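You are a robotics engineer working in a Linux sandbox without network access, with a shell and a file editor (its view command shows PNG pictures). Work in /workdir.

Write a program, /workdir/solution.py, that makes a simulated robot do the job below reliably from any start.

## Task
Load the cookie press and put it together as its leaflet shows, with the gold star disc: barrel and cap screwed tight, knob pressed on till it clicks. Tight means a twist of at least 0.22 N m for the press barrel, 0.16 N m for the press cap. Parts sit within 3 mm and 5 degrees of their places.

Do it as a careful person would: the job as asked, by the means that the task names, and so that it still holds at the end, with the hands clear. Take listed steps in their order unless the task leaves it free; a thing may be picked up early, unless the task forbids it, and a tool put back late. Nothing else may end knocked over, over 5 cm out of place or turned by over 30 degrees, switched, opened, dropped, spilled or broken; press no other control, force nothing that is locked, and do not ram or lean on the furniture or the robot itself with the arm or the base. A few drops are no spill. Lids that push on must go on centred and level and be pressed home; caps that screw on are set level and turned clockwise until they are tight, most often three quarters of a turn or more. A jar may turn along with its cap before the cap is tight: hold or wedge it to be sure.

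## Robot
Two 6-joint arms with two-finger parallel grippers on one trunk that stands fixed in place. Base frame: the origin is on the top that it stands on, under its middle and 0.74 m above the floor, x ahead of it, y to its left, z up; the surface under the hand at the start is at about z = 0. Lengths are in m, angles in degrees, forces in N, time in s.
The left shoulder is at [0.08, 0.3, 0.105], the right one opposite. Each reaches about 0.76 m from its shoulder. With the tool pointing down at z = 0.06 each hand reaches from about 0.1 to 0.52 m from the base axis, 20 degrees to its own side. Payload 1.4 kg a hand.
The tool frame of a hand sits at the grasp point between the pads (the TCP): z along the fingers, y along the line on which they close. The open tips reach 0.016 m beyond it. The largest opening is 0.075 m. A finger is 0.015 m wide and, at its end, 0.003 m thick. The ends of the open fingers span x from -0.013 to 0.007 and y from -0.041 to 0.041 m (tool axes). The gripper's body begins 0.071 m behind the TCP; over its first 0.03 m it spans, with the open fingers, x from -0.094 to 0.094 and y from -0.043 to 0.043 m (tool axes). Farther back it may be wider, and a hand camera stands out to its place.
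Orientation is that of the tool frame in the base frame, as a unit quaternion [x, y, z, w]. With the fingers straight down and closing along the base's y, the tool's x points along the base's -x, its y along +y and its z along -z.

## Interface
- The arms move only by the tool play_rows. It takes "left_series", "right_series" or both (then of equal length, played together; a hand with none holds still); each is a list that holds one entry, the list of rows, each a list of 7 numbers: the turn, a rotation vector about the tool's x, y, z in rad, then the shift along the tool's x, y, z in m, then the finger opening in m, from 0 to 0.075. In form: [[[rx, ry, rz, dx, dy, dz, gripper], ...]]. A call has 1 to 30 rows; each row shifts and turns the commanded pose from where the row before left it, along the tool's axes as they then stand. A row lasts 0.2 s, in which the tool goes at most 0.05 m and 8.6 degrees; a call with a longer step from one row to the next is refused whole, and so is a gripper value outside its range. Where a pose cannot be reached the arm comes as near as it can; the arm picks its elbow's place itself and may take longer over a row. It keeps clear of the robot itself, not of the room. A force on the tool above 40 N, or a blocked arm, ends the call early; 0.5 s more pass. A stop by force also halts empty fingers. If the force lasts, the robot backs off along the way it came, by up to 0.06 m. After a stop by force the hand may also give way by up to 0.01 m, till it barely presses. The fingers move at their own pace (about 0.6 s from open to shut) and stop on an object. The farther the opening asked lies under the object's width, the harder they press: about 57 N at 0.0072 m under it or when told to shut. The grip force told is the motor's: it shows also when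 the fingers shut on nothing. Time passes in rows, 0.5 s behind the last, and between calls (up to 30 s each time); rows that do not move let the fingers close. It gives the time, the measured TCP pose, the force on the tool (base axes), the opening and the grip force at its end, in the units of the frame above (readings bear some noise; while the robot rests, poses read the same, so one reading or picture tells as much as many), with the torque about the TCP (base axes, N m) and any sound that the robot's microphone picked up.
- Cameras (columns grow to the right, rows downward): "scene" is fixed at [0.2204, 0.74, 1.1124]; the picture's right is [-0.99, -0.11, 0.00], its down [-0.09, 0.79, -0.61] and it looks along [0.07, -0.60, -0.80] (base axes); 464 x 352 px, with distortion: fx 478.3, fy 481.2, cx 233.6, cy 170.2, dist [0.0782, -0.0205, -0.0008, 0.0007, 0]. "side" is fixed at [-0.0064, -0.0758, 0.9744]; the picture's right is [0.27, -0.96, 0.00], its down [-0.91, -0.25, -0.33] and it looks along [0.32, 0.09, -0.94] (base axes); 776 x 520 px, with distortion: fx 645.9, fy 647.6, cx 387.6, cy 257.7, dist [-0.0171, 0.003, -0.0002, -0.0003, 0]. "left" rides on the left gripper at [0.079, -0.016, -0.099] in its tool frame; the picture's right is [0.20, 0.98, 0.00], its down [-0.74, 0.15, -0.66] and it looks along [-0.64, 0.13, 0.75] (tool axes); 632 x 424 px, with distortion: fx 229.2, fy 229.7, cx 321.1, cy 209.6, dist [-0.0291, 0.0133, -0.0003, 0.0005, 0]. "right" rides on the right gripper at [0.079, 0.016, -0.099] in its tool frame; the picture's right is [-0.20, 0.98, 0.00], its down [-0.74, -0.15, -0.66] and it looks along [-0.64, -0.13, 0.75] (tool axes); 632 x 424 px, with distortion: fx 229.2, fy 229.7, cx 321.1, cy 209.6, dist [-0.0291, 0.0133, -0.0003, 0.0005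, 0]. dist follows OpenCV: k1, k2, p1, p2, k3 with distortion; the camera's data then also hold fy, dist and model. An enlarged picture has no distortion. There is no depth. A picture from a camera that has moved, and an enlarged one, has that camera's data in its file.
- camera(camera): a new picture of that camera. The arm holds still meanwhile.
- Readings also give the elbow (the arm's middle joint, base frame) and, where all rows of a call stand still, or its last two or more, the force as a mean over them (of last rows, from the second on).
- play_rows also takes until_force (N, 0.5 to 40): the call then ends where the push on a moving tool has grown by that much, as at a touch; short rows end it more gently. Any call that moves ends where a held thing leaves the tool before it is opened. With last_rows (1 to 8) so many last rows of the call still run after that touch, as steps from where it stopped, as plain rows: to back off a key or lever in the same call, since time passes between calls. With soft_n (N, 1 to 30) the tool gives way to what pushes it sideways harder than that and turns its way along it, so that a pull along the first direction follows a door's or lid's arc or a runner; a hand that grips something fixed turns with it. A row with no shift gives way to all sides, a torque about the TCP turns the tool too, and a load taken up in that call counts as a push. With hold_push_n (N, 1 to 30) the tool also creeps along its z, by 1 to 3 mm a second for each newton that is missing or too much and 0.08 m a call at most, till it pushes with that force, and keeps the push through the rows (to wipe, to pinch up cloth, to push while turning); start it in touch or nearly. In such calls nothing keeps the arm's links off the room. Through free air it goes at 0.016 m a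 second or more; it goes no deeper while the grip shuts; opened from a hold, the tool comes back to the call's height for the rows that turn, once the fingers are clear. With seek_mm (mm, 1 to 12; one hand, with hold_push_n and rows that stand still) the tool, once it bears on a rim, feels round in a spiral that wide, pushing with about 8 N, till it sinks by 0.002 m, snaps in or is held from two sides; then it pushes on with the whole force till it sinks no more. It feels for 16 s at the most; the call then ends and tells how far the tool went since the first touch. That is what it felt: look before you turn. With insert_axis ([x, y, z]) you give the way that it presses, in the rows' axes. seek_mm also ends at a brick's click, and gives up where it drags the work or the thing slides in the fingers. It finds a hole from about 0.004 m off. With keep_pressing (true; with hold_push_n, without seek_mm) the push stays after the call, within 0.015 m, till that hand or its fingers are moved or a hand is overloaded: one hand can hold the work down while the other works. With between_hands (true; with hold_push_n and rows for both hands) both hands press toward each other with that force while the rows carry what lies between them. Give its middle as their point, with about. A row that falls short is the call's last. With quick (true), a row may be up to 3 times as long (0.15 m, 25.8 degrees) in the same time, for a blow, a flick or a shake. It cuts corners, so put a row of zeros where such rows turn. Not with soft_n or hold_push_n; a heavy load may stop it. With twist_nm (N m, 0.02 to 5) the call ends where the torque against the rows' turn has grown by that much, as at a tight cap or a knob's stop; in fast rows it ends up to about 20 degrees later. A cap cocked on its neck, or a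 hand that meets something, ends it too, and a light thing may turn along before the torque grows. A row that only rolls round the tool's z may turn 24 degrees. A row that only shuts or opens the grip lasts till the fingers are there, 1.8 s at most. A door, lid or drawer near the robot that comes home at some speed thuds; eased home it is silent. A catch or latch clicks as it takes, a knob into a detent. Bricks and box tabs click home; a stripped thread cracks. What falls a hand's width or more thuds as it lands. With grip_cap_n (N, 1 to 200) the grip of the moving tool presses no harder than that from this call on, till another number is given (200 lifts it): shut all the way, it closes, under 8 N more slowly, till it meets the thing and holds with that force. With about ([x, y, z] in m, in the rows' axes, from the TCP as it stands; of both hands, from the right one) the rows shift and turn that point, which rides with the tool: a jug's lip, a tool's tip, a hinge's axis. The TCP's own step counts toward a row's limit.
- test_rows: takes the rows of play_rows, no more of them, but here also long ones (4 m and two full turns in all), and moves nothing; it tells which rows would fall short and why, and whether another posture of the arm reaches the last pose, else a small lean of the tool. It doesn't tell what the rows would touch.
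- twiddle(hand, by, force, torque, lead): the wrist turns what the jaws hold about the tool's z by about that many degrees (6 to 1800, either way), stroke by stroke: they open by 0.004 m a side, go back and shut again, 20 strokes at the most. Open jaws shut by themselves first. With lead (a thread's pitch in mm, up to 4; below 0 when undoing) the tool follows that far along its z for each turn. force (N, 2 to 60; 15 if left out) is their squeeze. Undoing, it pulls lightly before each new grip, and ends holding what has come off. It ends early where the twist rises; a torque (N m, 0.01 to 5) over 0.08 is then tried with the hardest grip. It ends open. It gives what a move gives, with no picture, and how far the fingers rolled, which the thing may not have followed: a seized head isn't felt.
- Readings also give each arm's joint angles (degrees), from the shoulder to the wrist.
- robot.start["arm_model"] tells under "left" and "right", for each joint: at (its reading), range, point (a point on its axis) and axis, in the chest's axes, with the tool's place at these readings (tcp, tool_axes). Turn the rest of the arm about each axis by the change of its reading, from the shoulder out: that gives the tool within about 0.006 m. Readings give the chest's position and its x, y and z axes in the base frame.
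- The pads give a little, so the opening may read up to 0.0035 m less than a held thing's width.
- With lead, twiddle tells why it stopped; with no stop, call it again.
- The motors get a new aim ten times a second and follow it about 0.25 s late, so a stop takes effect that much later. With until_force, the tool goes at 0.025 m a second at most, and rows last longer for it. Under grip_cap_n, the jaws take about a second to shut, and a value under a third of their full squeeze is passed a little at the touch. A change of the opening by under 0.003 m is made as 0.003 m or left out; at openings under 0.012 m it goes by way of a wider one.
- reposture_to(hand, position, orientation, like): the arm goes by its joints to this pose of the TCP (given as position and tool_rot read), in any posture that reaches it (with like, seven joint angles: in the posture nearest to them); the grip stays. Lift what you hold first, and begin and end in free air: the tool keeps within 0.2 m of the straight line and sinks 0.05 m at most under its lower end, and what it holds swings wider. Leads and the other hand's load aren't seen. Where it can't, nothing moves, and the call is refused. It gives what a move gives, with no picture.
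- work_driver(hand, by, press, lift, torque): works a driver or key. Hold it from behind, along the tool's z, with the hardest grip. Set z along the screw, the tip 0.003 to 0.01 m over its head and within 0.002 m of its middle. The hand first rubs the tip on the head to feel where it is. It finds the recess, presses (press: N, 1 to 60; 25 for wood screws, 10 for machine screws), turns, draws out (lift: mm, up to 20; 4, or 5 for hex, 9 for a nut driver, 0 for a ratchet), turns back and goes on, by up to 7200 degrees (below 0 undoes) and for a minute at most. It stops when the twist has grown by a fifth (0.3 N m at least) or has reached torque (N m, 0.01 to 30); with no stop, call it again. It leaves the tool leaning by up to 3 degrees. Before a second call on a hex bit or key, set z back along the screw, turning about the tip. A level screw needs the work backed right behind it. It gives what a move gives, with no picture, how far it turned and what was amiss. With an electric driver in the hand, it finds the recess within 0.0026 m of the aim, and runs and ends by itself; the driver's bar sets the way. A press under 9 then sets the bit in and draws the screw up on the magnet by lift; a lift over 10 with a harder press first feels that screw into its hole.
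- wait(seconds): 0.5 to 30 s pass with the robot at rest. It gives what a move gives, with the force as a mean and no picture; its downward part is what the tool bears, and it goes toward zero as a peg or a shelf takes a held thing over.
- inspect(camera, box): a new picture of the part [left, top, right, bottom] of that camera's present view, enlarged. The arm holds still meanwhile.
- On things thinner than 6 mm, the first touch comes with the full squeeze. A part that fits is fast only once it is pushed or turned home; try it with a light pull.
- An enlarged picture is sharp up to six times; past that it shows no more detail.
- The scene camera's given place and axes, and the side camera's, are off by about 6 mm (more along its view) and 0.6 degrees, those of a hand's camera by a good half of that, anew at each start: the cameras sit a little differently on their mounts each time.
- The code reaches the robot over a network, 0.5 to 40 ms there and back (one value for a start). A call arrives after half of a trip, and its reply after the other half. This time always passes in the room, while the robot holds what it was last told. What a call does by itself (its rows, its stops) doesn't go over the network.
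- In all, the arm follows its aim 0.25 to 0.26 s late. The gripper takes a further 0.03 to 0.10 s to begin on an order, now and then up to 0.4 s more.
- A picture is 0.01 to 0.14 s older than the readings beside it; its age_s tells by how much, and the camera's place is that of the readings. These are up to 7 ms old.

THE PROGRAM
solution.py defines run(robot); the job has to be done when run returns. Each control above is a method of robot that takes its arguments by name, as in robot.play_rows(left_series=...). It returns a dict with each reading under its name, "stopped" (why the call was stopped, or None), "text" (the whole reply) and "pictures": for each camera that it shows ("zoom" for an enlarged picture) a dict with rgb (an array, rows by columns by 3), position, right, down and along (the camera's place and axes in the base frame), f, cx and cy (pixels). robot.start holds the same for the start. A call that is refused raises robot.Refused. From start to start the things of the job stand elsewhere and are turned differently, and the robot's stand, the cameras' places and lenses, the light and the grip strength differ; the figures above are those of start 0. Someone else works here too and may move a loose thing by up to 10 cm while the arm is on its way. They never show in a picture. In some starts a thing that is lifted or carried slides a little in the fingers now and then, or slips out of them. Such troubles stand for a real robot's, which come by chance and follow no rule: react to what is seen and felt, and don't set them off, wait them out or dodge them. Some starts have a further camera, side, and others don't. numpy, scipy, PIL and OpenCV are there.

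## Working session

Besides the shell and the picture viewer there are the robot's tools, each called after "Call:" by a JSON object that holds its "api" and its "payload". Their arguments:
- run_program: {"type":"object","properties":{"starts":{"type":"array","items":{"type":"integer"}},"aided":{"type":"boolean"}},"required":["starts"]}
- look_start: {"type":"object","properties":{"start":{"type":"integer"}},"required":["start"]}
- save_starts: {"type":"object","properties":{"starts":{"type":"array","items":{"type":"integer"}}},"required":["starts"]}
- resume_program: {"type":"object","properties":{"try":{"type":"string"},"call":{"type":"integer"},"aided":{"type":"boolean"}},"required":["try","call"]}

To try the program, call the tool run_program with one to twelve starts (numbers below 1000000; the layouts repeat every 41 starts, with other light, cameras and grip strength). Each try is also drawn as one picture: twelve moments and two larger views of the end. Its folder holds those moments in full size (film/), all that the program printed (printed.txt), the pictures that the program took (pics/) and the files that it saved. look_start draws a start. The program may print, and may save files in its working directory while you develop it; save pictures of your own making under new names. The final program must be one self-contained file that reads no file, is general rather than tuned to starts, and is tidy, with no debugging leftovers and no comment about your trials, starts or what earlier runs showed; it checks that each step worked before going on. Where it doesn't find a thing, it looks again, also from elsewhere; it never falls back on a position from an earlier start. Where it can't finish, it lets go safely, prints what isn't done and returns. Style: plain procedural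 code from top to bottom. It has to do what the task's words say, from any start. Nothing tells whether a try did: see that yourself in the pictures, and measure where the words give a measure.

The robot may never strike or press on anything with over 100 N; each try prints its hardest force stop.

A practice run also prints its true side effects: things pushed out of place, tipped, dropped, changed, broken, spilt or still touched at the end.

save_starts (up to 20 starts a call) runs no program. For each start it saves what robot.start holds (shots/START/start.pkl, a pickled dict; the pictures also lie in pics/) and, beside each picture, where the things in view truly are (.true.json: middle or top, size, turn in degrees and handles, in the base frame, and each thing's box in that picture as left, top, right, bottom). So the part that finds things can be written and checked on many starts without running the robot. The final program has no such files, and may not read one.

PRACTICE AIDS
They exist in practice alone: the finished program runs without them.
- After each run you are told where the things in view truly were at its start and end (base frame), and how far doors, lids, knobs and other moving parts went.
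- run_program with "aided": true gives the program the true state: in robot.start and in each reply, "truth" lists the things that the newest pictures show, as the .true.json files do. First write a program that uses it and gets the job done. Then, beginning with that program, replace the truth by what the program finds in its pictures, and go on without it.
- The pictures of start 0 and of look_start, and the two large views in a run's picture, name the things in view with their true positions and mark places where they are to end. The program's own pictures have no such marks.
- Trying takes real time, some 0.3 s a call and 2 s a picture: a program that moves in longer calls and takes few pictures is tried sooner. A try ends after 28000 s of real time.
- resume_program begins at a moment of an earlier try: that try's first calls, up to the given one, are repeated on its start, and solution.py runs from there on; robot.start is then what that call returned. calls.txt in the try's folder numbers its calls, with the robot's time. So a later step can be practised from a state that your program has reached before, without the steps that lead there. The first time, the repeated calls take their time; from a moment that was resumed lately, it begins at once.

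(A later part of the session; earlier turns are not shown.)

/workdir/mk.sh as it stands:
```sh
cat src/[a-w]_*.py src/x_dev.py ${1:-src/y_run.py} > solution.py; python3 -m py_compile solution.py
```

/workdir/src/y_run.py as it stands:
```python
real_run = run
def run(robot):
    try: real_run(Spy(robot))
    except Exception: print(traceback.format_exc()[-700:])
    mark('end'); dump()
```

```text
  plan pink dough ('left', [8.0, 26.0, 94.0, 50.0, -1.0, -51.0], 31, 20) 2.3
  plan pink dough ('left', [-50.0, 4.0, 124.0, 27.0, 21.0, 37.0], 31, 20) 2.8
  plan pink dough ('left', [-1.0, -8.0, 134.0, 50.0, -24.0, -80.0], 24, 20) 3.2
  plan pink dough ('left', [-58.0, 40.0, 75.0, 41.0, 22.0, 39.0], 31, 20) 2.8
  plan pink dough ('left', [-6.0, 10.0, 120.0, 22.0, 14.0, 23.0], 31, 20) 2.4
  plan pink dough ('right', [32.0, 11.0, 118.0, 27.0, -21.0, -38.0], 31, 20) 2.7
  plan pink dough ('left', [-11.0, 16.0, 111.0, 38.0, 29.0, 60.0], 31, 20) 2.7
  plan pink dough ('left', [-7.0, -0.0, 131.0, 18.0, 0.0, 0.0], 31, 20) 2.6
  plan pink dough ('left', [-4.0, 20.0, 103.0, 33.0, 1.0, 1.0], 24, 20) 2.2
  plan pink dough ('right', [69.0, 43.0, 73.0, 25.0, -4.0, -4.0], 38, 20) 2.8
  plan pink dough ('left', [-31.0, 19.0, 104.0, 37.0, -5.0, -25.0], 45, 20) 2.5
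  plan pink dough ('left', [4.0, 23.0, 101.0, 40.0, 28.0, 59.0], 31, 20) 2.6
  plan pink dough ('left', [-9.0, 30.0, 88.0, 42.0, -2.0, -28.0], 38, 20) 2.3
  plan pink dough ('left', [2.0, 12.0, 114.0, 30.0, -1.0, -3.0], 24, 20) 2.3
  plan pink dough ('left', [8.0, -12.0, 139.0, 37.0, 27.0, 58.0], 31, 20) 3.0
  plan pink dough ('right', [46.0, 3.0, 125.0, 28.0, -5.0, -9.0], 24, 20) 2.5
< truncated lines 206-286 >
... 62.0, 29.0, -0.0, -2.0], 38, 12) 4.3
  plan collar ('right', [-3.0, -11.0, 138.0, 29.0, 3.0, 7.0], 24, 12) 4.4
  plan collar ('right', [8.0, -6.0, 135.0, 23.0, -16.0, -28.0], 31, 12) 4.1
  plan collar ('right', [-3.0, -26.0, 147.0, 41.0, 17.0, 42.0], 24, 12) 5.0
  plan collar ('right', [-4.0, -14.0, 140.0, 31.0, 7.0, 15.0], 24, 12) 4.3
  plan collar ('left', [-64.0, 47.0, 65.0, 29.0, -1.0, -2.0], 38, 12) 4.2
  plan collar ('right', [-16.0, -12.0, 139.0, 30.0, 8.0, 16.0], 24, 12) 4.5
  plan collar ('right', [-3.0, -9.0, 137.0, 29.0, 0.0, -0.0], 24, 12) 4.2
  plan collar ('right', [9.0, -8.0, 137.0, 24.0, -17.0, -30.0], 31, 12) 4.2
  plan collar ('right', [-3.0, -7.0, 134.0, 28.0, 1.0, 2.0], 24, 12) 4.1
  plan collar ('right', [-26.0, -17.0, 142.0, 35.0, 13.0, 31.0], 24, 12) 4.8
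  plan collar ('right', [3.0, -10.0, 139.0, 20.0, -4.0, -6.0], 31, 12) 4.1
  plan collar ('right', [-12.0, -13.0, 140.0, 34.0, -24.0, -50.0], 31, 12) 4.5
  plan collar ('right', [7.0, -4.0, 133.0, 27.0, -21.0, -39.0], 31, 12) 4.1
  plan collar ('right', [7.0, -16.0, 141.0, 31.0, 7.0, 16.0], 24, 12) 4.4
  plan collar ('right', [-17.0, -9.0, 136.0, 29.0, 2.0, 3.0], 24, 12) 4.1
  plan collar ('right', [-5.0, -4.0, 132.0, 28.0, 2.0, 4.0], 24, 12) 4.0
  plan collar ('left', [-66.0, 47.0, 67.0, 26.0, -1.0, -3.0], 38, 12) 4.6
collar bad 0 moves 0 3s
  plan knob ('right', [37.0, -6.0, 136.0, 28.0, -32.0, -47.0], 38, 20) 4.1
  plan knob ('right', [-17.0, 11.0, 119.0, 20.0, -20.0, -30.0], 38, 20) 3.8
  plan knob ('right', [39.0, -19.0, 146.0, 38.0, -36.0, -65.0], 38, 20) 4.6
  plan knob None inf
  plan knob ('right', [81.0, 21.0, 121.0, 67.0, 20.0, -32.0], 144, 17) 34.2
  plan knob None inf
  plan knob ('right', [74.0, 18.0, 105.0, 56.0, -1.0, -26.0], 90, 20) 6.0
  plan knob None inf
  plan knob ('right', [72.0, 19.0, 104.0, 56.0, -1.0, -8.0], 90, 20) 5.9
  plan knob None inf
  plan knob ('right', [72.0, 19.0, 104.0, 56.0, -1.0, -8.0], 90, 20) 5.9
   3 knob [ 169. -150.] 180 [0. 0. 1.] [('r', 144, [163, -35], 0.0), ('r', 90, [157, -35], 0.0), ('r', 90, [157, -35], 0.0), ('r', 90, [157, -35], 0.0), 'LOOP']
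  plan knob ('right', [-12.0, 21.0, 108.0, 39.0, -44.0, -73.0], 45, 20) 4.4
  plan knob None inf
  plan knob ('left', [-76.0, 46.0, 64.0, 62.0, 29.0, 103.0], 120, 20) 8.6
  plan knob None inf
  plan knob ('left', [-74.0, 18.0, 106.0, 41.0, 3.0, 6.0], 105, 20) 7.3
  plan knob None inf
  plan knob ('left', [-73.0, 14.0, 111.0, 40.0, 3.0, 7.0], 105, 20) 8.1
  plan knob None inf
  plan knob ('left', [-73.0, 14.0, 111.0, 40.0, 3.0, 7.0], 105, 20) 8.1
   5 knob [ 141. -200.] 94 [0. 0. 1.] [('l', 120, [157, -25], 0.0), ('l', 105, [157, -5], 0.0), ('l', 105, [157, -5], 0.0), ('l', 105, [157, -5], 0.0), 'LOOP']
  plan knob ('right', [-22.0, -17.0, 145.0, 35.0, -43.0, -66.0], 45, 20) 4.8
  plan knob ('right', [2.0, 7.0, 125.0, 18.0, 25.0, 36.0], 38, 20) 3.5
  plan knob ('right', [-20.0, 8.0, 121.0, 50.0, -34.0, -86.0], 38, 20) 3.7
  plan knob ('right', [17.0, -10.0, 139.0, 38.0, -37.0, -69.0], 38, 20) 4.3
  plan knob None inf
  plan knob ('right', [27.0, -15.0, 143.0, 61.0, -5.0, 29.0], -10, 20) -4.6
  plan knob ('right', [-11.0, -3.0, 133.0, 33.0, 36.0, 64.0], 38, 20) 4.1
  plan knob ('right', [9.0, 4.0, 127.0, 11.0, -8.0, -10.0], 38, 20) 3.9
  plan knob ('right', [16.0, -25.0, 149.0, 56.0, -41.0, -85.0], 38, 20) 5.3
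  plan knob ('right', [26.0, 3.0, 131.0, 7.0, 1.0, 2.0], 38, 20) 3.7
  plan knob ('right', [45.0, -8.0, 140.0, 10.0, -10.0, -12.0], 38, 20) 3.7
  plan knob None inf
  plan knob None inf
  plan knob None inf
   16 knob [ 133. -357.] 1 [0. 0. 1.] ['NONE']
  plan knob ('right', [13.0, -0.0, 131.0, 31.0, -35.0, -60.0], 38, 20) 4.0
  plan knob ('right', [26.0, 8.0, 123.0, 11.0, -5.0, -6.0], 38, 20) 3.5
  plan knob ('left', [-74.0, 34.0, 90.0, 14.0, 14.0, 12.0], -20, 20) -0.4
  plan knob ('right', [24.0, 11.0, 121.0, 15.0, -22.0, -29.0], 38, 20) 3.7
  plan knob ('right', [-1.0, -27.0, 148.0, 49.0, -37.0, -74.0], 38, 20) 4.9
  plan knob ('right', [-16.0, -8.0, 138.0, 40.0, -37.0, -73.0], 38, 20) 4.1
  plan knob ('right', [0.0, -14.0, 140.0, 41.0, -37.0, -69.0], 38, 20) 4.3
  plan knob None inf
  plan knob ('right', [-46.0, -18.0, 142.0, 64.0, -5.0, 29.0], -10, 20) -0.5
  plan knob ('right', [87.0, -29.0, 153.0, 42.0, 43.0, 72.0], 45, 20) 6.9
  plan knob ('right', [25.0, 11.0, 120.0, 19.0, -26.0, -38.0], 38, 20) 4.3
  plan knob ('right', [60.0, -3.0, 139.0, 6.0, 28.0, 31.0], 45, 20) 5.2
  plan knob ('right', [-0.0, -23.0, 146.0, 44.0, -37.0, -69.0], 38, 20) 4.3
  plan knob ('right', [14.0, -28.0, 150.0, 58.0, 38.0, 91.0], 38, 20) 5.6
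  plan knob ('right', [-19.0, 20.0, 110.0, 11.0, 3.0, 3.0], 38, 20) 4.3
  plan knob ('right', [15.0, -8.0, 138.0, 35.0, -36.0, -66.0], 38, 20) 4.2
  plan knob ('right', [-14.0, -1.0, 132.0, 41.0, -39.0, -77.0], 38, 20) 3.6
knob bad 3 moves 11 26s
  plan knob ('right', [64.0, 24.0, 101.0, 65.0, 15.0, -26.0], 45, 20) -4.4
  plan knob ('right', [62.0, -10.0, 141.0, 16.0, -24.0, -31.0], 38, 20) 4.3
  plan knob None inf
  plan knob ('right', [-14.0, 32.0, 86.0, 57.0, -14.0, -27.0], 105, 20) 7.2
  plan knob None inf
  plan knob ('right', [71.0, 16.0, 109.0, 55.0, -1.0, -9.0], 90, 20) 6.2
  plan knob None inf
  plan knob ('right', [71.0, 16.0, 109.0, 55.0, -1.0, -9.0], 90, 20) 6.2
  plan knob None inf
  plan knob ('right', [71.0, 16.0, 109.0, 55.0, -1.0, -9.0], 90, 20) 6.2
   1 knob [ 438. -374.] 94 [ 1.   0.3 -0.1] [('r', 105, [157, -55], 0.0), ('r', 90, [157, -55], 0.0), ('r', 90, [157, -55], 0.0), ('r', 90, [157, -55], 0.0), 'LOOP']
  plan knob ('right', [39.0, -17.0, 144.0, 40.0, -37.0, -70.0], 38, 20) 4.6
  plan knob ('right', [24.0, -24.0, 151.0, 47.0, -46.0, -82.0], 45, 20) 5.5
  plan knob None inf
  plan knob ('right', [-19.0, 37.0, 94.0, 57.0, -35.0, 75.0], 144, 17) 33.2
  plan knob None inf
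  plan knob ('right', [-15.0, 27.0, 95.0, 59.0, 0.0, 5.0], 90, 20) 5.6
  plan knob None inf
  plan knob ('right', [-24.0, 14.0, 112.0, 54.0, 0.0, 76.0], 90, 20) 6.0
  plan knob None inf
  plan knob ('right', [-24.0, 14.0, 112.0, 54.0, 0.0, 76.0], 90, 20) 6.0
   4 knob [ 447. -293.] 180 [-0. -0. -1.] [('r', 144, [366, -375], 0.0), ('r', 90, [363, -365], 0.0), ('r', 90, [363, -365], 0.0), ('r', 90, [363, -365], 0.0), 'LOOP']
  plan knob None inf
  plan knob ('left', [-75.0, 46.0, 64.0, 60.0, 35.0, 90.0], 128, 20) 8.8
  plan knob None inf
  plan knob ('left', [-74.0, 18.0, 106.0, 41.0, 3.0, 6.0], 105, 20) 7.3
  plan knob None inf
  plan knob ('left', [-73.0, 14.0, 111.0, 40.0, 3.0, 7.0], 105, 20) 8.1
  plan knob None inf
  plan knob ('left', [-73.0, 14.0, 111.0, 40.0, 3.0, 7.0], 105, 20) 8.1
   5 knob [ 141. -200.] 94 [-1.  -0.3 -0.1] [('l', 128, [157, -25], 0.0), ('l', 105, [157, -5], 0.0), ('l', 105, [157, -5], 0.0), ('l', 105, [157, -5], 0.0), 'LOOP']
  plan knob None inf
  plan knob ('right', [-29.0, 20.0, 121.0, 61.0, -30.0, 52.0], 144, 20) 29.7
  plan knob None inf
  plan knob ('right', [-18.0, 19.0, 105.0, 56.0, 0.0, -38.0], 90, 20) 5.8
  plan knob None inf
  plan knob ('right', [-7.0, 20.0, 109.0, 57.0, 14.0, -66.0], 75, 20) 6.0
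  plan knob None inf
  plan knob ('right', [-6.0, 12.0, 119.0, 50.0, 15.0, -85.0], 75, 20) 6.1
   6 knob [ 299. -300.] 180 [ 0. -0. -1.] [('r', 144, [326, -425], 0.0), ('r', 90, [332, -433], 0.0), ('r', 75, [337, -435], 0.0), ('r', 75, [337, -435], 0.0), 'LOOP']
  plan knob None inf
  plan knob ('right', [-10.0, 24.0, 99.0, 47.0, -12.0, -13.0], 75, 20) 5.3
  plan knob None inf
  plan knob ('right', [-5.0, 16.0, 114.0, 51.0, 15.0, -85.0], 75, 20) 6.2
  plan knob None inf
  plan knob ('right', [-6.0, 12.0, 119.0, 50.0, 15.0, -85.0], 75, 20) 6.1
  plan knob None inf
  plan knob ('right', [-6.0, 12.0, 119.0, 50.0, 15.0, -85.0], 75, 20) 6.1
   8 knob [ 424. -336.] 62 [0.9 0.  0.5] [('r', 75, [357, -435], 0.0), ('r', 75, [337, -435], 0.0), ('r', 75, [337, -435], 0.0), ('r', 75, [337, -435], 0.0), 'LOOP']
  plan knob ('right', [6.0, 1.0, 130.0, 37.0, 37.0, 70.0], 38, 20) 3.8
  plan knob ('right', [6.0, -10.0, 145.0, 39.0, -24.0, 105.0], 38, 20) -3.3
  plan knob ('right', [62.0, -17.0, 147.0, 14.0, -18.0, -22.0], 38, 20) 4.4
  plan knob ('right', [0.0, -9.0, 146.0, 64.0, -14.0, 53.0], 38, 20) -2.2
  plan knob ('right', [-11.0, -3.0, 133.0, 33.0, 36.0, 64.0], 38, 20) 4.1
  plan knob ('right', [10.0, 4.0, 128.0, 10.0, -3.0, -4.0], 38, 20) 3.9
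  plan knob ('right', [19.0, -30.0, 151.0, 54.0, -39.0, -82.0], 38, 20) 5.4
  plan knob ('right', [27.0, 3.0, 131.0, 8.0, 4.0, 6.0], 38, 20) 3.7
  plan knob ('right', [45.0, -8.0, 141.0, 9.0, -11.0, -13.0], 38, 20) 3.7
  plan knob None inf
  plan knob None inf
  plan knob None inf
   16 knob [ 133. -357.] 0 [0. 0. 1.] ['NONE']
  plan knob ('right', [14.0, -1.0, 132.0, 30.0, -34.0, -59.0], 38, 20) 4.0
  plan knob None inf
  plan knob ('right', [27.0, 30.0, 86.0, 54.0, 5.0, 27.0], 105, 20) 5.5
  plan knob None inf
  plan knob ('right', [72.0, 19.0, 104.0, 56.0, -1.0, -8.0], 90, 20) 6.1
  plan knob None inf
  plan knob ('right', [72.0, 19.0, 104.0, 56.0, -1.0, -8.0], 90, 20) 6.1
  plan knob None inf
  plan knob ('right', [72.0, 19.0, 104.0, 56.0, -1.0, -8.0], 90, 20) 6.1
   18 knob [ 413. -115.] 94 [ 1.  -0.  -0.1] [('r', 105, [157, -35], 0.0), ('r', 90, [157, -35], 0.0), ('r', 90, [157, -35], 0.0), ('r', 90, [157, -35], 0.0), 'LOOP']
  plan knob None inf
  plan knob ('left', [-75.0, 35.0, 90.0, 12.0, 17.0, 30.0], 105, 22) 10.9
  plan knob None inf
  plan knob ('right', [17.0, 26.0, 100.0, 52.0, -15.0, 97.0], 75, 20) 7.3
  plan knob None inf
  plan knob ('right', [15.0, 23.0, 100.0, 57.0, -0.0, 95.0], 90, 20) 7.1
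  plan knob None inf
  plan knob ('right', [39.0, 31.0, 88.0, 61.0, -1.0, -61.0], 90, 20) 7.1
   19 knob [ 175. -225.] 62 [-0.3 -0.8  0.5] [('l', 105, [397, -85], 0.0), ('r', 75, [397, -145], 0.0), ('r', 90, [383, -115], 0.0), ('r', 90, [383, -175], 0.0), 'LOOP']
  plan knob None inf
  plan knob ('left', [-76.0, 38.0, 82.0, 19.0, 0.0, 42.0], 90, 20) 8.0
  plan knob None inf
  plan knob ('left', [-72.0, 31.0, 87.0, 62.0, 1.0, -12.0], 90, 20) 6.0
  plan knob None inf
  plan knob ('left', [-74.0, 27.0, 93.0, 59.0, 1.0, 6.0], 90, 20) 5.9
  plan knob None inf
  plan knob ('left', [-74.0, 27.0, 93.0, 59.0, 1.0, 6.0], 90, 20) 5.9
   20 knob [ 233. -232.] 62 [-0.5 -0.7  0.5] [('l', 90, [152, -27], 0.0), ('l', 90, [157, -5], 0.0), ('l', 90, [157, -5], 0.0), ('l', 90, [157, -5], 0.0), 'LOOP']
  plan knob ('right', [15.0, -24.0, 153.0, 21.0, 31.0, 54.0], -20, 20) -3.5
  plan knob ('right', [-11.0, -14.0, 146.0, 11.0, 12.0, 15.0], 38, 20) 3.9
  plan knob None inf
  plan knob ('right', [23.0, 9.0, 116.0, 58.0, 1.0, -25.0], 90, 20) 6.0
  plan knob None inf
  plan knob ('right', [70.0, 6.0, 120.0, 38.0, -3.0, -9.0], 105, 20) 6.3
  plan knob None inf
  plan knob ('right', [70.0, 6.0, 120.0, 38.0, -3.0, -9.0], 105, 20) 6.3
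  plan knob None inf
  plan knob ('right', [70.0, 6.0, 120.0, 38.0, -3.0, -9.0], 105, 20) 6.3
   22 knob [ 287. -230.] 94 [ 0.7  0.7 -0.1] [('r', 90, [157, -35], 0.0), ('r', 105, [157, -35], 0.0), ('r', 105, [157, -35], 0.0), ('r', 105, [157, -35], 0.0), 'LOOP']
  plan knob None inf
  plan knob ('right', [-51.0, 13.0, 132.0, 70.0, -11.0, 16.0], 144, 17) 38.1
  plan knob None inf
  plan knob ('right', [76.0, 35.0, 84.0, 33.0, -13.0, -20.0], 120, 20) 8.8
  plan knob None inf
  plan knob ('left', [-10.0, -1.0, 133.0, 53.0, 14.0, -69.0], 75, 20) 8.5
  plan knob None inf
  plan knob ('left', [-47.0, 13.0, 118.0, 62.0, -7.0, 32.0], 75, 20) 8.4
   23 knob [ 158. -347.] 180 [-0. -0. -1.] [('r', 144, [163, 165], 0.0), ('r', 120, [232, 167], 0.0), ('l', 75, [237, 195], 0.0), ('l', 75, [237, 195], 0.0), 'LOOP']
  plan knob None inf
  plan knob ('right', [24.0, 27.0, 96.0, 56.0, -35.0, -87.0], 128, 20) 7.2
  plan knob None inf
  plan knob ('right', [59.0, 8.0, 118.0, 39.0, -6.0, -21.0], 105, 20) 5.6
  plan knob None inf
  plan knob ('right', [72.0, 19.0, 104.0, 56.0, -1.0, -8.0], 90, 20) 5.8
  plan knob None inf
  plan knob ('right', [72.0, 19.0, 104.0, 56.0, -1.0, -8.0], 90, 20) 5.8
   24 knob [387. -95.] 94 [-0.4  0.9 -0.1] [('r', 128, [217, -55], 0.0), ('r', 105, [157, -35], 0.0), ('r', 90, [157, -35], 0.0), ('r', 90, [157, -35], 0.0), 'LOOP']
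  plan knob None inf
  plan knob ('left', [-77.0, 38.0, 91.0, 55.0, -35.0, 81.0], 144, 17) 33.7
  plan knob None inf
  plan knob ('left', [-67.0, 30.0, 88.0, 46.0, 4.0, 12.0], 105, 20) 5.3
  plan knob None inf
  plan knob ('left', [-74.0, 18.0, 106.0, 41.0, 3.0, 6.0], 105, 20) 5.8
  plan knob None inf
  plan knob ('left', [-74.0, 18.0, 106.0, 41.0, 3.0, 6.0], 105, 20) 5.8
   25 knob [282. -45.] 180 [ 0. -0. -1.] [('l', 144, [217, -65], 0.0), ('l', 105, [157, -25], 0.0), ('l', 105, [157, -25], 0.0), ('l', 105, [157, -25], 0.0), 'LOOP']
  plan knob None inf
  plan knob ('right', [-21.0, -0.0, 144.0, 48.0, -34.0, 69.0], 144, 20) 30.2
  plan knob None inf
  plan knob ('right', [-10.0, 16.0, 109.0, 40.0, 3.0, 10.0], 105, 20) 5.4
  plan knob None inf
  plan knob ('right', [-31.0, 20.0, 109.0, 57.0, -14.0, 68.0], 75, 20) 5.9
  plan knob None inf
  plan knob ('right', [-32.0, 12.0, 118.0, 50.0, -15.0, 88.0], 75, 20) 6.1
   26 knob [ 252. -231.] 180 [ 0. -0. -1.] [('r', 144, [386, -355], 0.0), ('r', 105, [363, -365], 0.0), ('r', 75, [368, -367], 0.0), ('r', 75, [368, -367], 0.0), 'LOOP']
  plan knob None inf
  plan knob ('right', [-48.0, 15.0, 131.0, 65.0, -20.0, 31.0], 144, 17) 33.5
  plan knob None inf
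  plan knob ('right', [-19.0, 15.0, 111.0, 54.0, 0.0, -39.0], 90, 20) 5.8
  plan knob None inf
  plan knob ('right', [-7.0, 16.0, 115.0, 56.0, 14.0, -67.0], 75, 20) 5.8
  plan knob None inf
  plan knob ('right', [-6.0, 8.0, 124.0, 49.0, 15.0, -86.0], 75, 20) 6.0
   27 knob [ 207. -339.] 180 [-0. -0. -1.] [('r', 144, [306, -425], 0.0), ('r', 90, [312, -433], 0.0), ('r', 75, [317, -435], 0.0), ('r', 75, [317, -435], 0.0), 'LOOP']
  plan knob ('right', [-19.0, 20.0, 110.0, 11.0, 4.0, 4.0], 38, 20) 4.3
  plan knob None inf
  plan knob ('right', [55.0, 3.0, 131.0, 44.0, 21.0, -66.0], 75, 20) 6.8
  plan knob None inf
  plan knob ('right', [69.0, 12.0, 114.0, 54.0, -1.0, -11.0], 90, 20) 6.8
  plan knob None inf
  plan knob ('right', [69.0, 12.0, 114.0, 54.0, -1.0, -11.0], 90, 20) 6.8
  plan knob None inf
  plan knob ('right', [69.0, 12.0, 114.0, 54.0, -1.0, -11.0], 90, 20) 6.8
   29 knob [ 285. -167.] 94 [-0.5  0.8 -0.1] [('r', 75, [157, -75], 0.0), ('r', 90, [157, -75], 0.0), ('r', 90, [157, -75], 0.0), ('r', 90, [157, -75], 0.0), 'LOOP']
  plan knob None inf
  plan knob ('right', [-25.0, 23.0, 117.0, 58.0, -32.0, 59.0], 144, 17) 33.0
  plan knob None inf
  plan knob ('right', [-10.0, 16.0, 109.0, 40.0, 3.0, 10.0], 105, 20) 5.4
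  plan knob None inf
  plan knob ('right', [-31.0, 20.0, 109.0, 57.0, -14.0, 68.0], 75, 20) 6.0
  plan knob None inf
  plan knob ('right', [-32.0, 12.0, 118.0, 50.0, -15.0, 88.0], 75, 20) 6.2
   30 knob [ 333. -292.] 180 [-0.  0. -1.] [('r', 144, [386, -355], 0.0), ('r', 105, [363, -365], 0.0), ('r', 75, [368, -367], 0.0), ('r', 75, [368, -367], 0.0), 'LOOP']
knob bad 17 moves 68 153s
```

```bash
cd /workdir && sh mk.sh && wc -l src/*.py solution.py && cat src/a_arm.py
```

```text
   273 src/a_arm.py
   313 src/b_sight.py
   273 src/c_find.py
   223 src/d_plan.py
   270 src/e_act.py
   269 src/f_build.py
    93 src/g_knob.py
   105 src/h_run.py
    44 src/x_dev.py
     5 src/y_run.py
  1868 solution.py
  3736 total
"""Load the cookie press and put it together.

Lengths are in mm and angles in degrees; a pose is a 4x4 matrix. A part's pose has its origin in
the middle of the face that ends up lowest, and its z along the part's axis.
"""
from functools import lru_cache

import cv2
import numpy as np
from numpy.linalg import inv, norm
from scipy.optimize import least_squares
from scipy.sparse.csgraph import dijkstra
from scipy.spatial.distance import cdist
from scipy.spatial.transform import Rotation

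X, Y, Z = np.eye(3)
HANDS = ("right", "left")
SIDE = {"right": -1, "left": 1}

job = {}      # the robot, its last reply, the leaflet, and what has been seen and fitted so far
arms = {}     # for each hand: joints, finger gap, arm error, camera mount and what it holds
places = {}   # the last known pose of each loose part


class Trouble(Exception):
    """A step did not work out."""


def attempt(step, *arguments):
    """Run a step; whether it went without trouble."""
    try:
        step(*arguments)
    except (Trouble, job["robot"].Refused) as trouble:
        print("trouble:", trouble)
        return False
    return True


# ---------------------------------------------------------------- geometry

def unit(v):
    return v / (norm(v, axis=-1, keepdims=True) + 1e-12)


def sin(degrees):
    return np.sin(np.radians(degrees))


def cos(degrees):
    return np.cos(np.radians(degrees))


def atan(y, x):
    return np.degrees(np.arctan2(y, x))


def angle_between(a, b):
    return atan(norm(np.cross(a, b), axis=-1), np.sum(a * b, axis=-1))


def shift(offset):
    offset = np.asarray(offset, float)
    pose = np.tile(np.eye(4), offset.shape[:-1] + (1, 1))
    pose[..., :3, 3] = offset
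    return pose


def spin(axis, degrees=1.0):
    """The turn about an axis; without an angle, the axis is a rotation vector."""
    vector = np.asarray(axis, float) * np.radians(degrees)[..., None]
    pose = shift(0 * vector)
    turns = Rotation.from_rotvec(vector.reshape(-1, 3)).as_matrix()
    pose[..., :3, :3] = turns.reshape(vector.shape + (3,))
    return pose


def turn_of(pose):
    return Rotation.from_matrix(pose[..., :3, :3]).as_rotvec(degrees=True)


def swing(a, b):
    """The shortest turn that takes direction a to direction b."""
    return spin(unit(np.cross(a, b) + 1e-9 * X), angle_between(a, b))


def apply(pose, points):
    return points @ np.swapaxes(pose[..., :3, :3], -1, -2) + pose[..., None, :3, 3]


def origin(pose, height=0.0):
    return pose[..., :3, 3] + height * pose[..., :3, 2]


def axis_of(pose):
    return pose[..., :3, 2]


# ---------------------------------------------------------------- the arms

UPPER_ARM, FOREARM, FOREARM_BEND, WRIST_LINK = 264.0, 252.3, 13.76, 74.0
TOOL = np.array([44.0, 0.0, 166.3])
LOWEST = np.array([-148.0, -88.0, 2.0, -88.0, -88.0, -118.0])
HIGHEST = np.array([148.0, 118.0, 175.0, 88.0, 88.0, 118.0])
STIFFNESS = np.radians([80.0, 80.0, 80.0, 10.0, 10.0, 10.0])  # N m for each degree
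# An arm's error: six joint offsets, the lean of its base about x and y, and a shift.
USUAL_ERROR = np.array([0.0, 0.45, 0.4, 0.0, 0.0, 0.0, 0.0, -1.0, 0.0, 0.0, 3.0])
ERROR_SPREAD = np.array([0.5, 0.4, 0.5, 3.0, 1.5, 1.5, 0.2, 0.3, 3.0, 3.0, 3.0])
MOUNT = {"left": shift([79.0, -16.0, -99.0]) @ spin([-34.37, -27.95, 74.70]),
         "right": shift([79.0, 16.0, -99.0]) @ spin([-29.50, -36.26, 96.80])}


def base_of(hand):
    return np.array([60.0, 300.0 * SIDE[hand], 105.0])


def links(hand, joints):
    """The poses of upper arm, forearm, wrist link and tool, as the joints read."""
    q = np.moveaxis(np.asarray(joints, float), -1, 0)
    upper = shift(base_of(hand)) @ spin(Z, q[0]) @ shift(20 * X) @ spin(Y, q[1])
    fore = upper @ shift(UPPER_ARM * Z) @ spin(Y, q[2] - FOREARM_BEND)
    wrist = fore @ shift(FOREARM * Z) @ spin(Y, q[3] + FOREARM_BEND)
    tool = wrist @ shift(WRIST_LINK * Z) @ spin(X, q[4]) @ spin(Z, q[5]) @ shift(TOOL)
    return upper, fore, wrist, tool


def solve_joints(hand, tool):
    """The joints at which the tool reads this pose; NaN out of reach."""
    centre = origin(tool @ shift(-TOOL)) - base_of(hand)
    yaw = atan(centre[..., 1], centre[..., 0])
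    along = axis_of(spin(Z, -yaw) @ tool)
    pitch = atan(along[..., 0], along[..., 2]) % 360
    side = -atan(along[..., 1], np.hypot(along[..., 0], along[..., 2]))
    rest = spin(X, -side) @ spin(Y, -pitch) @ spin(Z, -yaw) @ tool
    out = norm(centre[..., :2], axis=-1) - 20 - WRIST_LINK * sin(pitch)
    up = centre[..., 2] - WRIST_LINK * cos(pitch)
    fold = (out ** 2 + up ** 2 - UPPER_ARM ** 2 - FOREARM ** 2) / (2 * UPPER_ARM * FOREARM)
    bend = np.degrees(np.arccos(np.where(abs(fold) < 1, fold, np.nan)))
    shoulder = atan(out, up) - atan(FOREARM * sin(bend), UPPER_ARM + FOREARM * fold)
    elbow = bend + FOREARM_BEND
    roll = atan(rest[..., 1, 0], rest[..., 0, 0])
    return np.stack([yaw, shoulder, elbow, pitch - shoulder - elbow, side, roll], axis=-1)


def joint_room(joints):
    """How far the nearest joint is from its limit."""
    return np.nan_to_num(np.minimum(joints - LOWEST, HIGHEST - joints), nan=-99).min(axis=-1)


def joint_error(joints, error):
    """The joints' offsets, and the sag of the wrist under the gripper's weight."""
    sag = np.zeros(np.shape(joints))
    sag[..., 3] = 0.95 * sin(joints[..., 1:4].sum(axis=-1))
    sag[..., 4] = -0.84 * sin(joints[..., 4])
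    return error[:6] + sag


def base_error(hand, error):
    """The arm is zeroed in its rest pose, so there only the error's shift remains."""
    rest = shift([400.0, 300.0 * SIDE[hand], 120.0]) @ spin(Y, 180)
    joints = solve_joints(hand, rest)
    lean = spin([error[6], error[7], 0.0])
    reached = lean @ links(hand, joints + joint_error(joints, error))[3]
    return shift(origin(rest) - origin(reached) + error[8:]) @ lean


def true_links(hand, joints, error=None):
    error = arms[hand]["error"] if error is None else error
    base = base_error(hand, error)
    return [base @ link for link in links(hand, joints + joint_error(joints, error))]


def tool_pose(hand):
    """Where the tool truly is."""
    return true_links(hand, arms[hand]["joints"])[3]


def joints_for(hand, tool):
    """The joint readings at which the tool truly has this pose."""
    error = arms[hand]["error"]
    joints = solve_joints(hand, inv(base_error(hand, error)) @ tool)
    return joints - joint_error(joints - error[:6], error)


def take_readings(reply):
    job["reply"] = reply
    for hand in HANDS:
        tool = shift(1000 * np.array(reply[hand + "_position"]))
        tool[:3, :3] = Rotation.from_quat(reply[hand + "_tool_rot"]).as_matrix()
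        angles = posture(hand, np.delete(reply[hand + "_joint angles"], 2) - np.array([0, 0, 0, 0, 90, 0]))
        arms[hand]["joints"] = (angles + solve_joints(hand, tool)) / 2
        arms[hand]["gap"] = 1000 * reply[hand + "_finger_gap"]
    return reply


def play(hand, postures, **options):
    """One row to each posture. After a stop, or short of a row, the robot goes on from where it is."""
    poses = links(hand, [arms[hand]["command"], *postures])[3]
    moves = inv(poses[:-1]) @ poses[1:]
    rows = np.c_[np.radians(turn_of(moves)), origin(moves) / 1000, [arms[hand]["opening"] / 1000] * len(moves)]
    reply = take_readings(job["robot"].play_rows(**{hand + "_series": [rows.round(9).tolist()]}, **options))
    stopped = reply["stopped"] or "out of reach" in reply["text"] and "out of reach"
    arms[hand]["command"] = arms[hand]["joints"] if stopped else postures[-1]
    return stopped


def drive(hand, path, step):
    """Lead the command through these postures, evenly in joint space; what stopped it, if anything."""
    postures = []
    for start, end in zip([arms[hand]["command"], *path], path):
        count = 1
        while True:
            line = np.linspace(start, end, count + 1)
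            poses = links(hand, line)[3]
            moves = inv(poses[:-1]) @ poses[1:]
            excess = max(norm(origin(moves), axis=1).max() / step, norm(turn_of(moves), axis=1).max() / 8)
            if excess <= 1:
                break
            count = max(count + 1, int(count * excess))
        postures += list(line[1:])
    for first in range(0, len(postures), 30):
        some = postures[first:first + 30]
        stopped = play(hand, some)
        if stopped and "left the tool" in stopped:  # squashed dough sets this off too; a look will tell
            return drive(hand, postures[first + norm(some - arms[hand]["joints"], axis=1).argmin():], step)
        if stopped:
            return stopped
    return None


def set_fingers(hand, opening, force=200):
    arms[hand]["opening"] = float(np.clip(opening, 0, 75))
    play(hand, [arms[hand]["command"]], grip_cap_n=force)
    play(hand, [arms[hand]["command"]] * 2)


def levers(hand, joints, point):
    """Each joint's torque for a unit force (N) and a unit torque (N m) at a point of the tool."""
    tool = true_links(hand, joints)[3]
    nudges = true_links(hand, joints + 0.01 * np.eye(6))[3] @ inv(tool)
    return np.c_[(apply(nudges, point[None])[:, 0] - point) / 1000, np.radians(turn_of(nudges))] / np.radians(0.01)


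def pushing(hand, joints, point, force):
    """The command that makes the soft joints push with this force while they stand at these angles."""
    return joints + levers(hand, joints, point)[:, :3] @ force / STIFFNESS


def load_at(hand, point):
    """The force and torque that the tool exerts, from how far the joints trail their command."""
    joints = arms[hand]["joints"]
    likely = np.array([4.0, 4.0, 20.0, 0.15, 0.15, 1.0])
    slopes = levers(hand, joints, point) * likely / STIFFNESS[:, None]
    trail = arms[hand]["command"] - joints
    return likely * np.linalg.solve(slopes.T @ slopes + 0.1 * np.eye(6), slopes.T @ trail)


def strain(hand):
    """By how many degrees the joints trail their command; friction alone makes up to one."""
    return abs(arms[hand]["command"] - arms[hand]["joints"]).max()


def zero_strain(hand):
    """In free air, what the joints trail by beyond friction is load or drift of the command."""
    trail = arms[hand]["command"] - arms[hand]["joints"]
    arms[hand]["command"] = arms[hand]["joints"] + np.clip(trail, -0.4, 0.4)


def relax(hand):
    """Take any push off the joints, so that the hand doesn't spring on when it lets go."""
    for limit in (0.7, 0.9, 1.3, 1.8):
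        if strain(hand) < limit:
            break
        drive(hand, [arms[hand]["joints"]], 8)
```

```bash
cd /workdir && cat src/d_plan.py
```

```text
# ---------------------------------------------------------------- keeping clear

# Balls that enclose a link, with some room to spare: x, y, z and radius in the link's frame.
UPPER_BALLS = np.array([(0, 0, z, 45) for z in (0, 70, 140, 205, 264)])
FORE_BALLS = np.array([(-45, 0, 50, 50), (-35, 0, 120, 42), (-18, 0, 190, 42), (0, 0, 252, 50)])
WRIST_BALLS = np.array([(0, 0, 74, 48), (-45, 0, 74, 42), (-80, 0, 74, 42)])
PALM_BALLS = np.array([(-44, 0, -135, 42), (-44, 0, -100, 42), (20, 0, -112, 22), (48, 0, -112, 22)]
                      + [(x, y, -74, 24) for x in (-80, -44, -8) for y in (-30, 0, 30)])
FINGER_BALLS = np.array([(5, 1.5, 13.5, 2.5), (-5, 1.5, 13.5, 2.5), (4, 2.5, 4, 4), (-12, 2.5, 2, 4),
                         (2, 4, -10, 6.5), (-14, 4, -12, 6.5), (-27, 4, -12, 6.5), (-2, 10, -28, 11),
                         (-22, 10, -30, 11), (-41, 10, -30, 11), (-5, 14, -48, 15), (-33, 14, -50, 15),
                         (-60, 14, -48, 15), (-84, 14, -58, 15)])
STAND_BALLS = np.array([(60, y, z, 62) for y in (-300, 300) for z in (60, 110)]
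                       + [(-10, 0, z, 52) for z in (30, 75)] + [(-50, 0, z, 55) for z in range(120, 500, 80)])
BASE_PLATE = np.array([(24, 200, -50), (94, 400, 53)])  # two corners of the space over the left one
BOARD = np.array([125.0, 85.0, 10.0])
WALL = 690.0
LEAFLET_WIDTH, LEAFLET_LENGTH, LEAFLET_LEAN = 420.0, 300.0, 28.0


def arm_balls(hand, joints, gap):
    """Centres and radii of the balls about an arm, from the shoulder out to what it holds."""
    upper, fore, wrist, tool = true_links(hand, joints)
    fingers = FINGER_BALLS + [0, gap / 2, 0, 0]
    on_tool = [PALM_BALLS, [(*origin(MOUNT[hand]), 36)], fingers, fingers * [1, -1, 1, 1]]
    if arms[hand]["held"]:
        name, grasp = arms[hand]["held"]
        heights = np.linspace(8, LENGTH[name] - 8, int(LENGTH[name] / 25) + 1)
        on_tool.append([(*origin(grasp, height), RADIUS[name] + 2) for height in heights])
    groups = ((upper, UPPER_BALLS), (fore, FORE_BALLS), (wrist, WRIST_BALLS), (tool, np.vstack(on_tool)))
    return (np.concatenate([apply(link, balls[:, :3]) for link, balls in groups], axis=-2),
            np.concatenate([balls[:, 3] for link, balls in groups]))


@lru_cache(maxsize=None)
def distances_around(name):
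    """The distance from a part, holes left out, as a map over height and radius in mm."""
    inside = np.zeros((330, 140), np.uint8)
    cv2.fillPoly(inside, [np.int32(16 * (np.array(SECTIONS[name])[:, :2] + [0, 110]))], 1, shift=4)
    inside = np.maximum.accumulate(inside[:, ::-1], axis=1)[:, ::-1]
    return cv2.distanceTransform(np.uint8(inside == 0), cv2.DIST_L2, 5)


def box_distance(pose, low, high, points):
    local = apply(inv(pose), points)
    outside = np.maximum(low - local, local - high)
    return norm(np.maximum(outside, 0), axis=-1) + np.minimum(outside.max(axis=-1), 0)


def room_at(points):
    """The distance from these points to the things on the table."""
    room = WALL - points[..., 0]
    for name, pose in places.items():
        local = apply(inv(pose), points)
        row = np.clip(local[..., 2] + 110.5, 0, 329).astype(int)
        column = np.clip(np.hypot(local[..., 0], local[..., 1]) + 0.5, 0, 139).astype(int)
        room = np.minimum(room, distances_around(name)[row, column])
    for pose in job["boards"]:
        room = np.minimum(room, box_distance(pose, -BOARD - 3, BOARD + [3, 3, 0], points))
    if job["leaflet"] is not None:
        half = LEAFLET_WIDTH / 2 + 6
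        room = np.minimum(room, box_distance(job["leaflet"], (-6, -half, -300), (300, half, LEAFLET_LENGTH + 6), points))
    return room


def room_around(hand, joints, gap):
    """The distance from each ball of this arm to anything else, for one posture or many."""
    centres, radii = arm_balls(hand, joints, gap)
    room = np.minimum(centres[..., 2], room_at(centres))
    other = other_hand(hand)
    others = np.vstack([STAND_BALLS, np.column_stack(arm_balls(other, arms[other]["post"], arms[other]["gap"]))])
    upper, fore = len(UPPER_BALLS), len(UPPER_BALLS) + len(FORE_BALLS)
    apart = cdist(centres[..., upper:, :].reshape(-1, 3), others[:, :3]) - others[:, 3]
    room[..., upper:] = np.minimum(room[..., upper:], apart.min(axis=1).reshape(room[..., upper:].shape))
    aside = centres[..., upper:, :] * [1, 0, 1] + abs(centres[..., upper:, :]) * Y
    room[..., upper:] = np.minimum(room[..., upper:], box_distance(np.eye(4), *BASE_PLATE, aside) - 9)
    own = norm(centres[..., fore:, None, :] - centres[..., None, :upper - 1, :], axis=-1) - radii[:upper - 1]
    room[..., fore:] = np.minimum(room[..., fore:], own.min(axis=-1))
    return room - radii


def clearance(hand, joints, gap):
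    return room_around(hand, joints, gap).min(axis=-1)


# ---------------------------------------------------------------- moving

# Postures of the right arm; the left arm's are their mirror images.
PARKED = (-30, -5, 92, 83, 0, 0)
VIEWS = [(41, -17, 106, 79, -11, 42), (52, 11, 69, 81, -10, 69), (45, 6, 92, 56, -35, 100),
         (61, -9, 112, 83, 44, -79), (35, -20, 116, 79, 45, -96), (7, -7, 110, 83, 40, -99)]
FURTHER_VIEWS = []
BLOCKED = 2.5  # a joint that trails its command by more than this has met something
JOINT_WEIGHTS = np.array([1.0, 1.0, 0.8, 0.5, 0.5, 0.3])


def other_hand(hand):
    return HANDS[1 - HANDS.index(hand)]


def posture(hand, joints):
    return np.array(joints, float) * (1 if hand == "right" else np.array([-1, 1, 1, 1, -1, -1]))


def joint_distance(one, other):
    return norm((one - other) * JOINT_WEIGHTS, axis=-1)


def find_path(hand, goal):
    """Postures that lead to the goal clear of everything, or None."""
    start, gap = arms[hand]["joints"], arms[hand]["gap"]
    start_room, goal_room = clearance(hand, np.array([start, goal]), gap) - 1.5
    random = job["random"]
    nodes = start + random.uniform(-0.1, 1.1, (400, 1)).clip(0, 1) * (goal - start)
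    nodes += random.normal(size=(400, 6)) * random.uniform(0.2, 1.5, (400, 1)) * [15, 15, 18, 22, 22, 25]
    nodes = nodes[joint_room(nodes) > 3]
    nodes = np.vstack([start, goal, nodes[clearance(hand, nodes, gap) > 18][:90]])
    lengths = joint_distance(nodes[:, None], nodes) + 5
    checked = set()
    for _ in range(300):
        before = dijkstra(lengths, indices=1, return_predecessors=True)[1]
        if before[0] < 0:
            break
        route = [0]
        while route[-1] != 1:
            route.append(before[route[-1]])
        for one, other in set(zip(route, route[1:])) - checked:
            line = np.linspace(nodes[one], nodes[other], int(lengths[one, other] / 1.2))
            needed = np.minimum(start_room + joint_distance(line, start), goal_room + joint_distance(line, goal))
            if np.any(clearance(hand, line, gap) < np.minimum(needed, 14)):
                lengths[one, other] = lengths[other, one] = 0
                break
            checked.add((one, other))
        else:
            return list(nodes[route[1:]])
    return None


def miss(hand, goal):
    """By how many mm and degrees the tool reads off this posture."""
    move = inv(links(hand, arms[hand]["joints"])[3]) @ links(hand, goal)[3]
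    return norm(origin(move)), norm(turn_of(move))


def settle(hand, goal, tolerance):
    """The joints stick short of their command, so lead it a little beyond what is missing."""
    for _ in range(6):
        distance, angle = miss(hand, goal)
        if distance < tolerance and angle < max(tolerance, 1) or strain(hand) > BLOCKED:
            break
        drive(hand, [arms[hand]["command"] + 0.7 * (goal - arms[hand]["joints"])], 10)


def travel(hand, goal):
    """Go to a posture by a free way, with the other arm at its post."""
    other = other_hand(hand)
    if job["busy"] == other:
        travel(other, arms[other]["post"])
    job["busy"] = hand
    for _ in range(4):
        path = find_path(hand, goal)
        if path:
            stopped = drive(hand, path, 20 if arms[hand]["held"] else 30)
            if stopped and stopped != "out of reach":
                raise Trouble(f"the {hand} arm was stopped on its way: {stopped}")
            if strain(hand) < BLOCKED:
                zero_strain(hand)
            settle(hand, goal, 3)
            if miss(hand, goal)[0] < 8:
                return
            relax(hand)
    raise Trouble(f"the {hand} arm finds no way")


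def straight_path(hand, goal):
    """Postures that take the tool in a straight line to this true pose."""
    start = tool_pose(hand)
    move = inv(start) @ goal
    shares = np.linspace(0, 1, int(max(norm(origin(move)) / 10, norm(turn_of(move)) / 6)) + 2)[1:]
    path = joints_for(hand, start @ shift(shares[:, None] * origin(move)) @ spin(turn_of(move), shares))
    if joint_room(path).min() < -1:
        raise Trouble(f"the {hand} arm can't reach that far")
    return path


def slide(hand, goal, tolerance=1.5, step=12):
    """Move the tool straight to a true pose."""
    path = straight_path(hand, goal)
    stopped = drive(hand, path, step)
    if not stopped:
        settle(hand, path[-1], tolerance)
    if stopped or strain(hand) > BLOCKED and miss(hand, path[-1])[0] > tolerance + 2:
        relax(hand)
        raise Trouble(f"the {hand} hand did not get there: {stopped or 'it met something'}")


def survey():
    """Look over the table with both hands' cameras."""
    for hand in HANDS:
        slide(hand, shift([-25, 0, 20]) @ tool_pose(hand) @ spin(Y, -10), 5)
        drive(hand, [posture(hand, PARKED)], 30)
    overviews = []
    for hand in HANDS:
        calibrate_mount(hand)
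        for view in VIEWS:
            travel(hand, posture(hand, view))
            survey_view(hand, overviews)
    find_board(overviews, ("cap", "collar"))
    find_board(overviews, ("gold disc", "silver disc", "black disc"))


def begin(robot):
    job.update(robot=robot, random=np.random.default_rng(1), leaflet=None, boards=[], sightings=[], busy=None,
               stack={"foot": 0.0}, failures=0, free=HANDS)
    places.clear()
    for hand in HANDS:
        arms[hand] = {"error": USUAL_ERROR, "mount": MOUNT[hand], "opening": 75.0, "held": None,
                      "wood": [], "post": posture(hand, PARKED)}
    take_readings(robot.start)
    for hand in HANDS:
        arms[hand]["command"] = arms[hand]["joints"]
```

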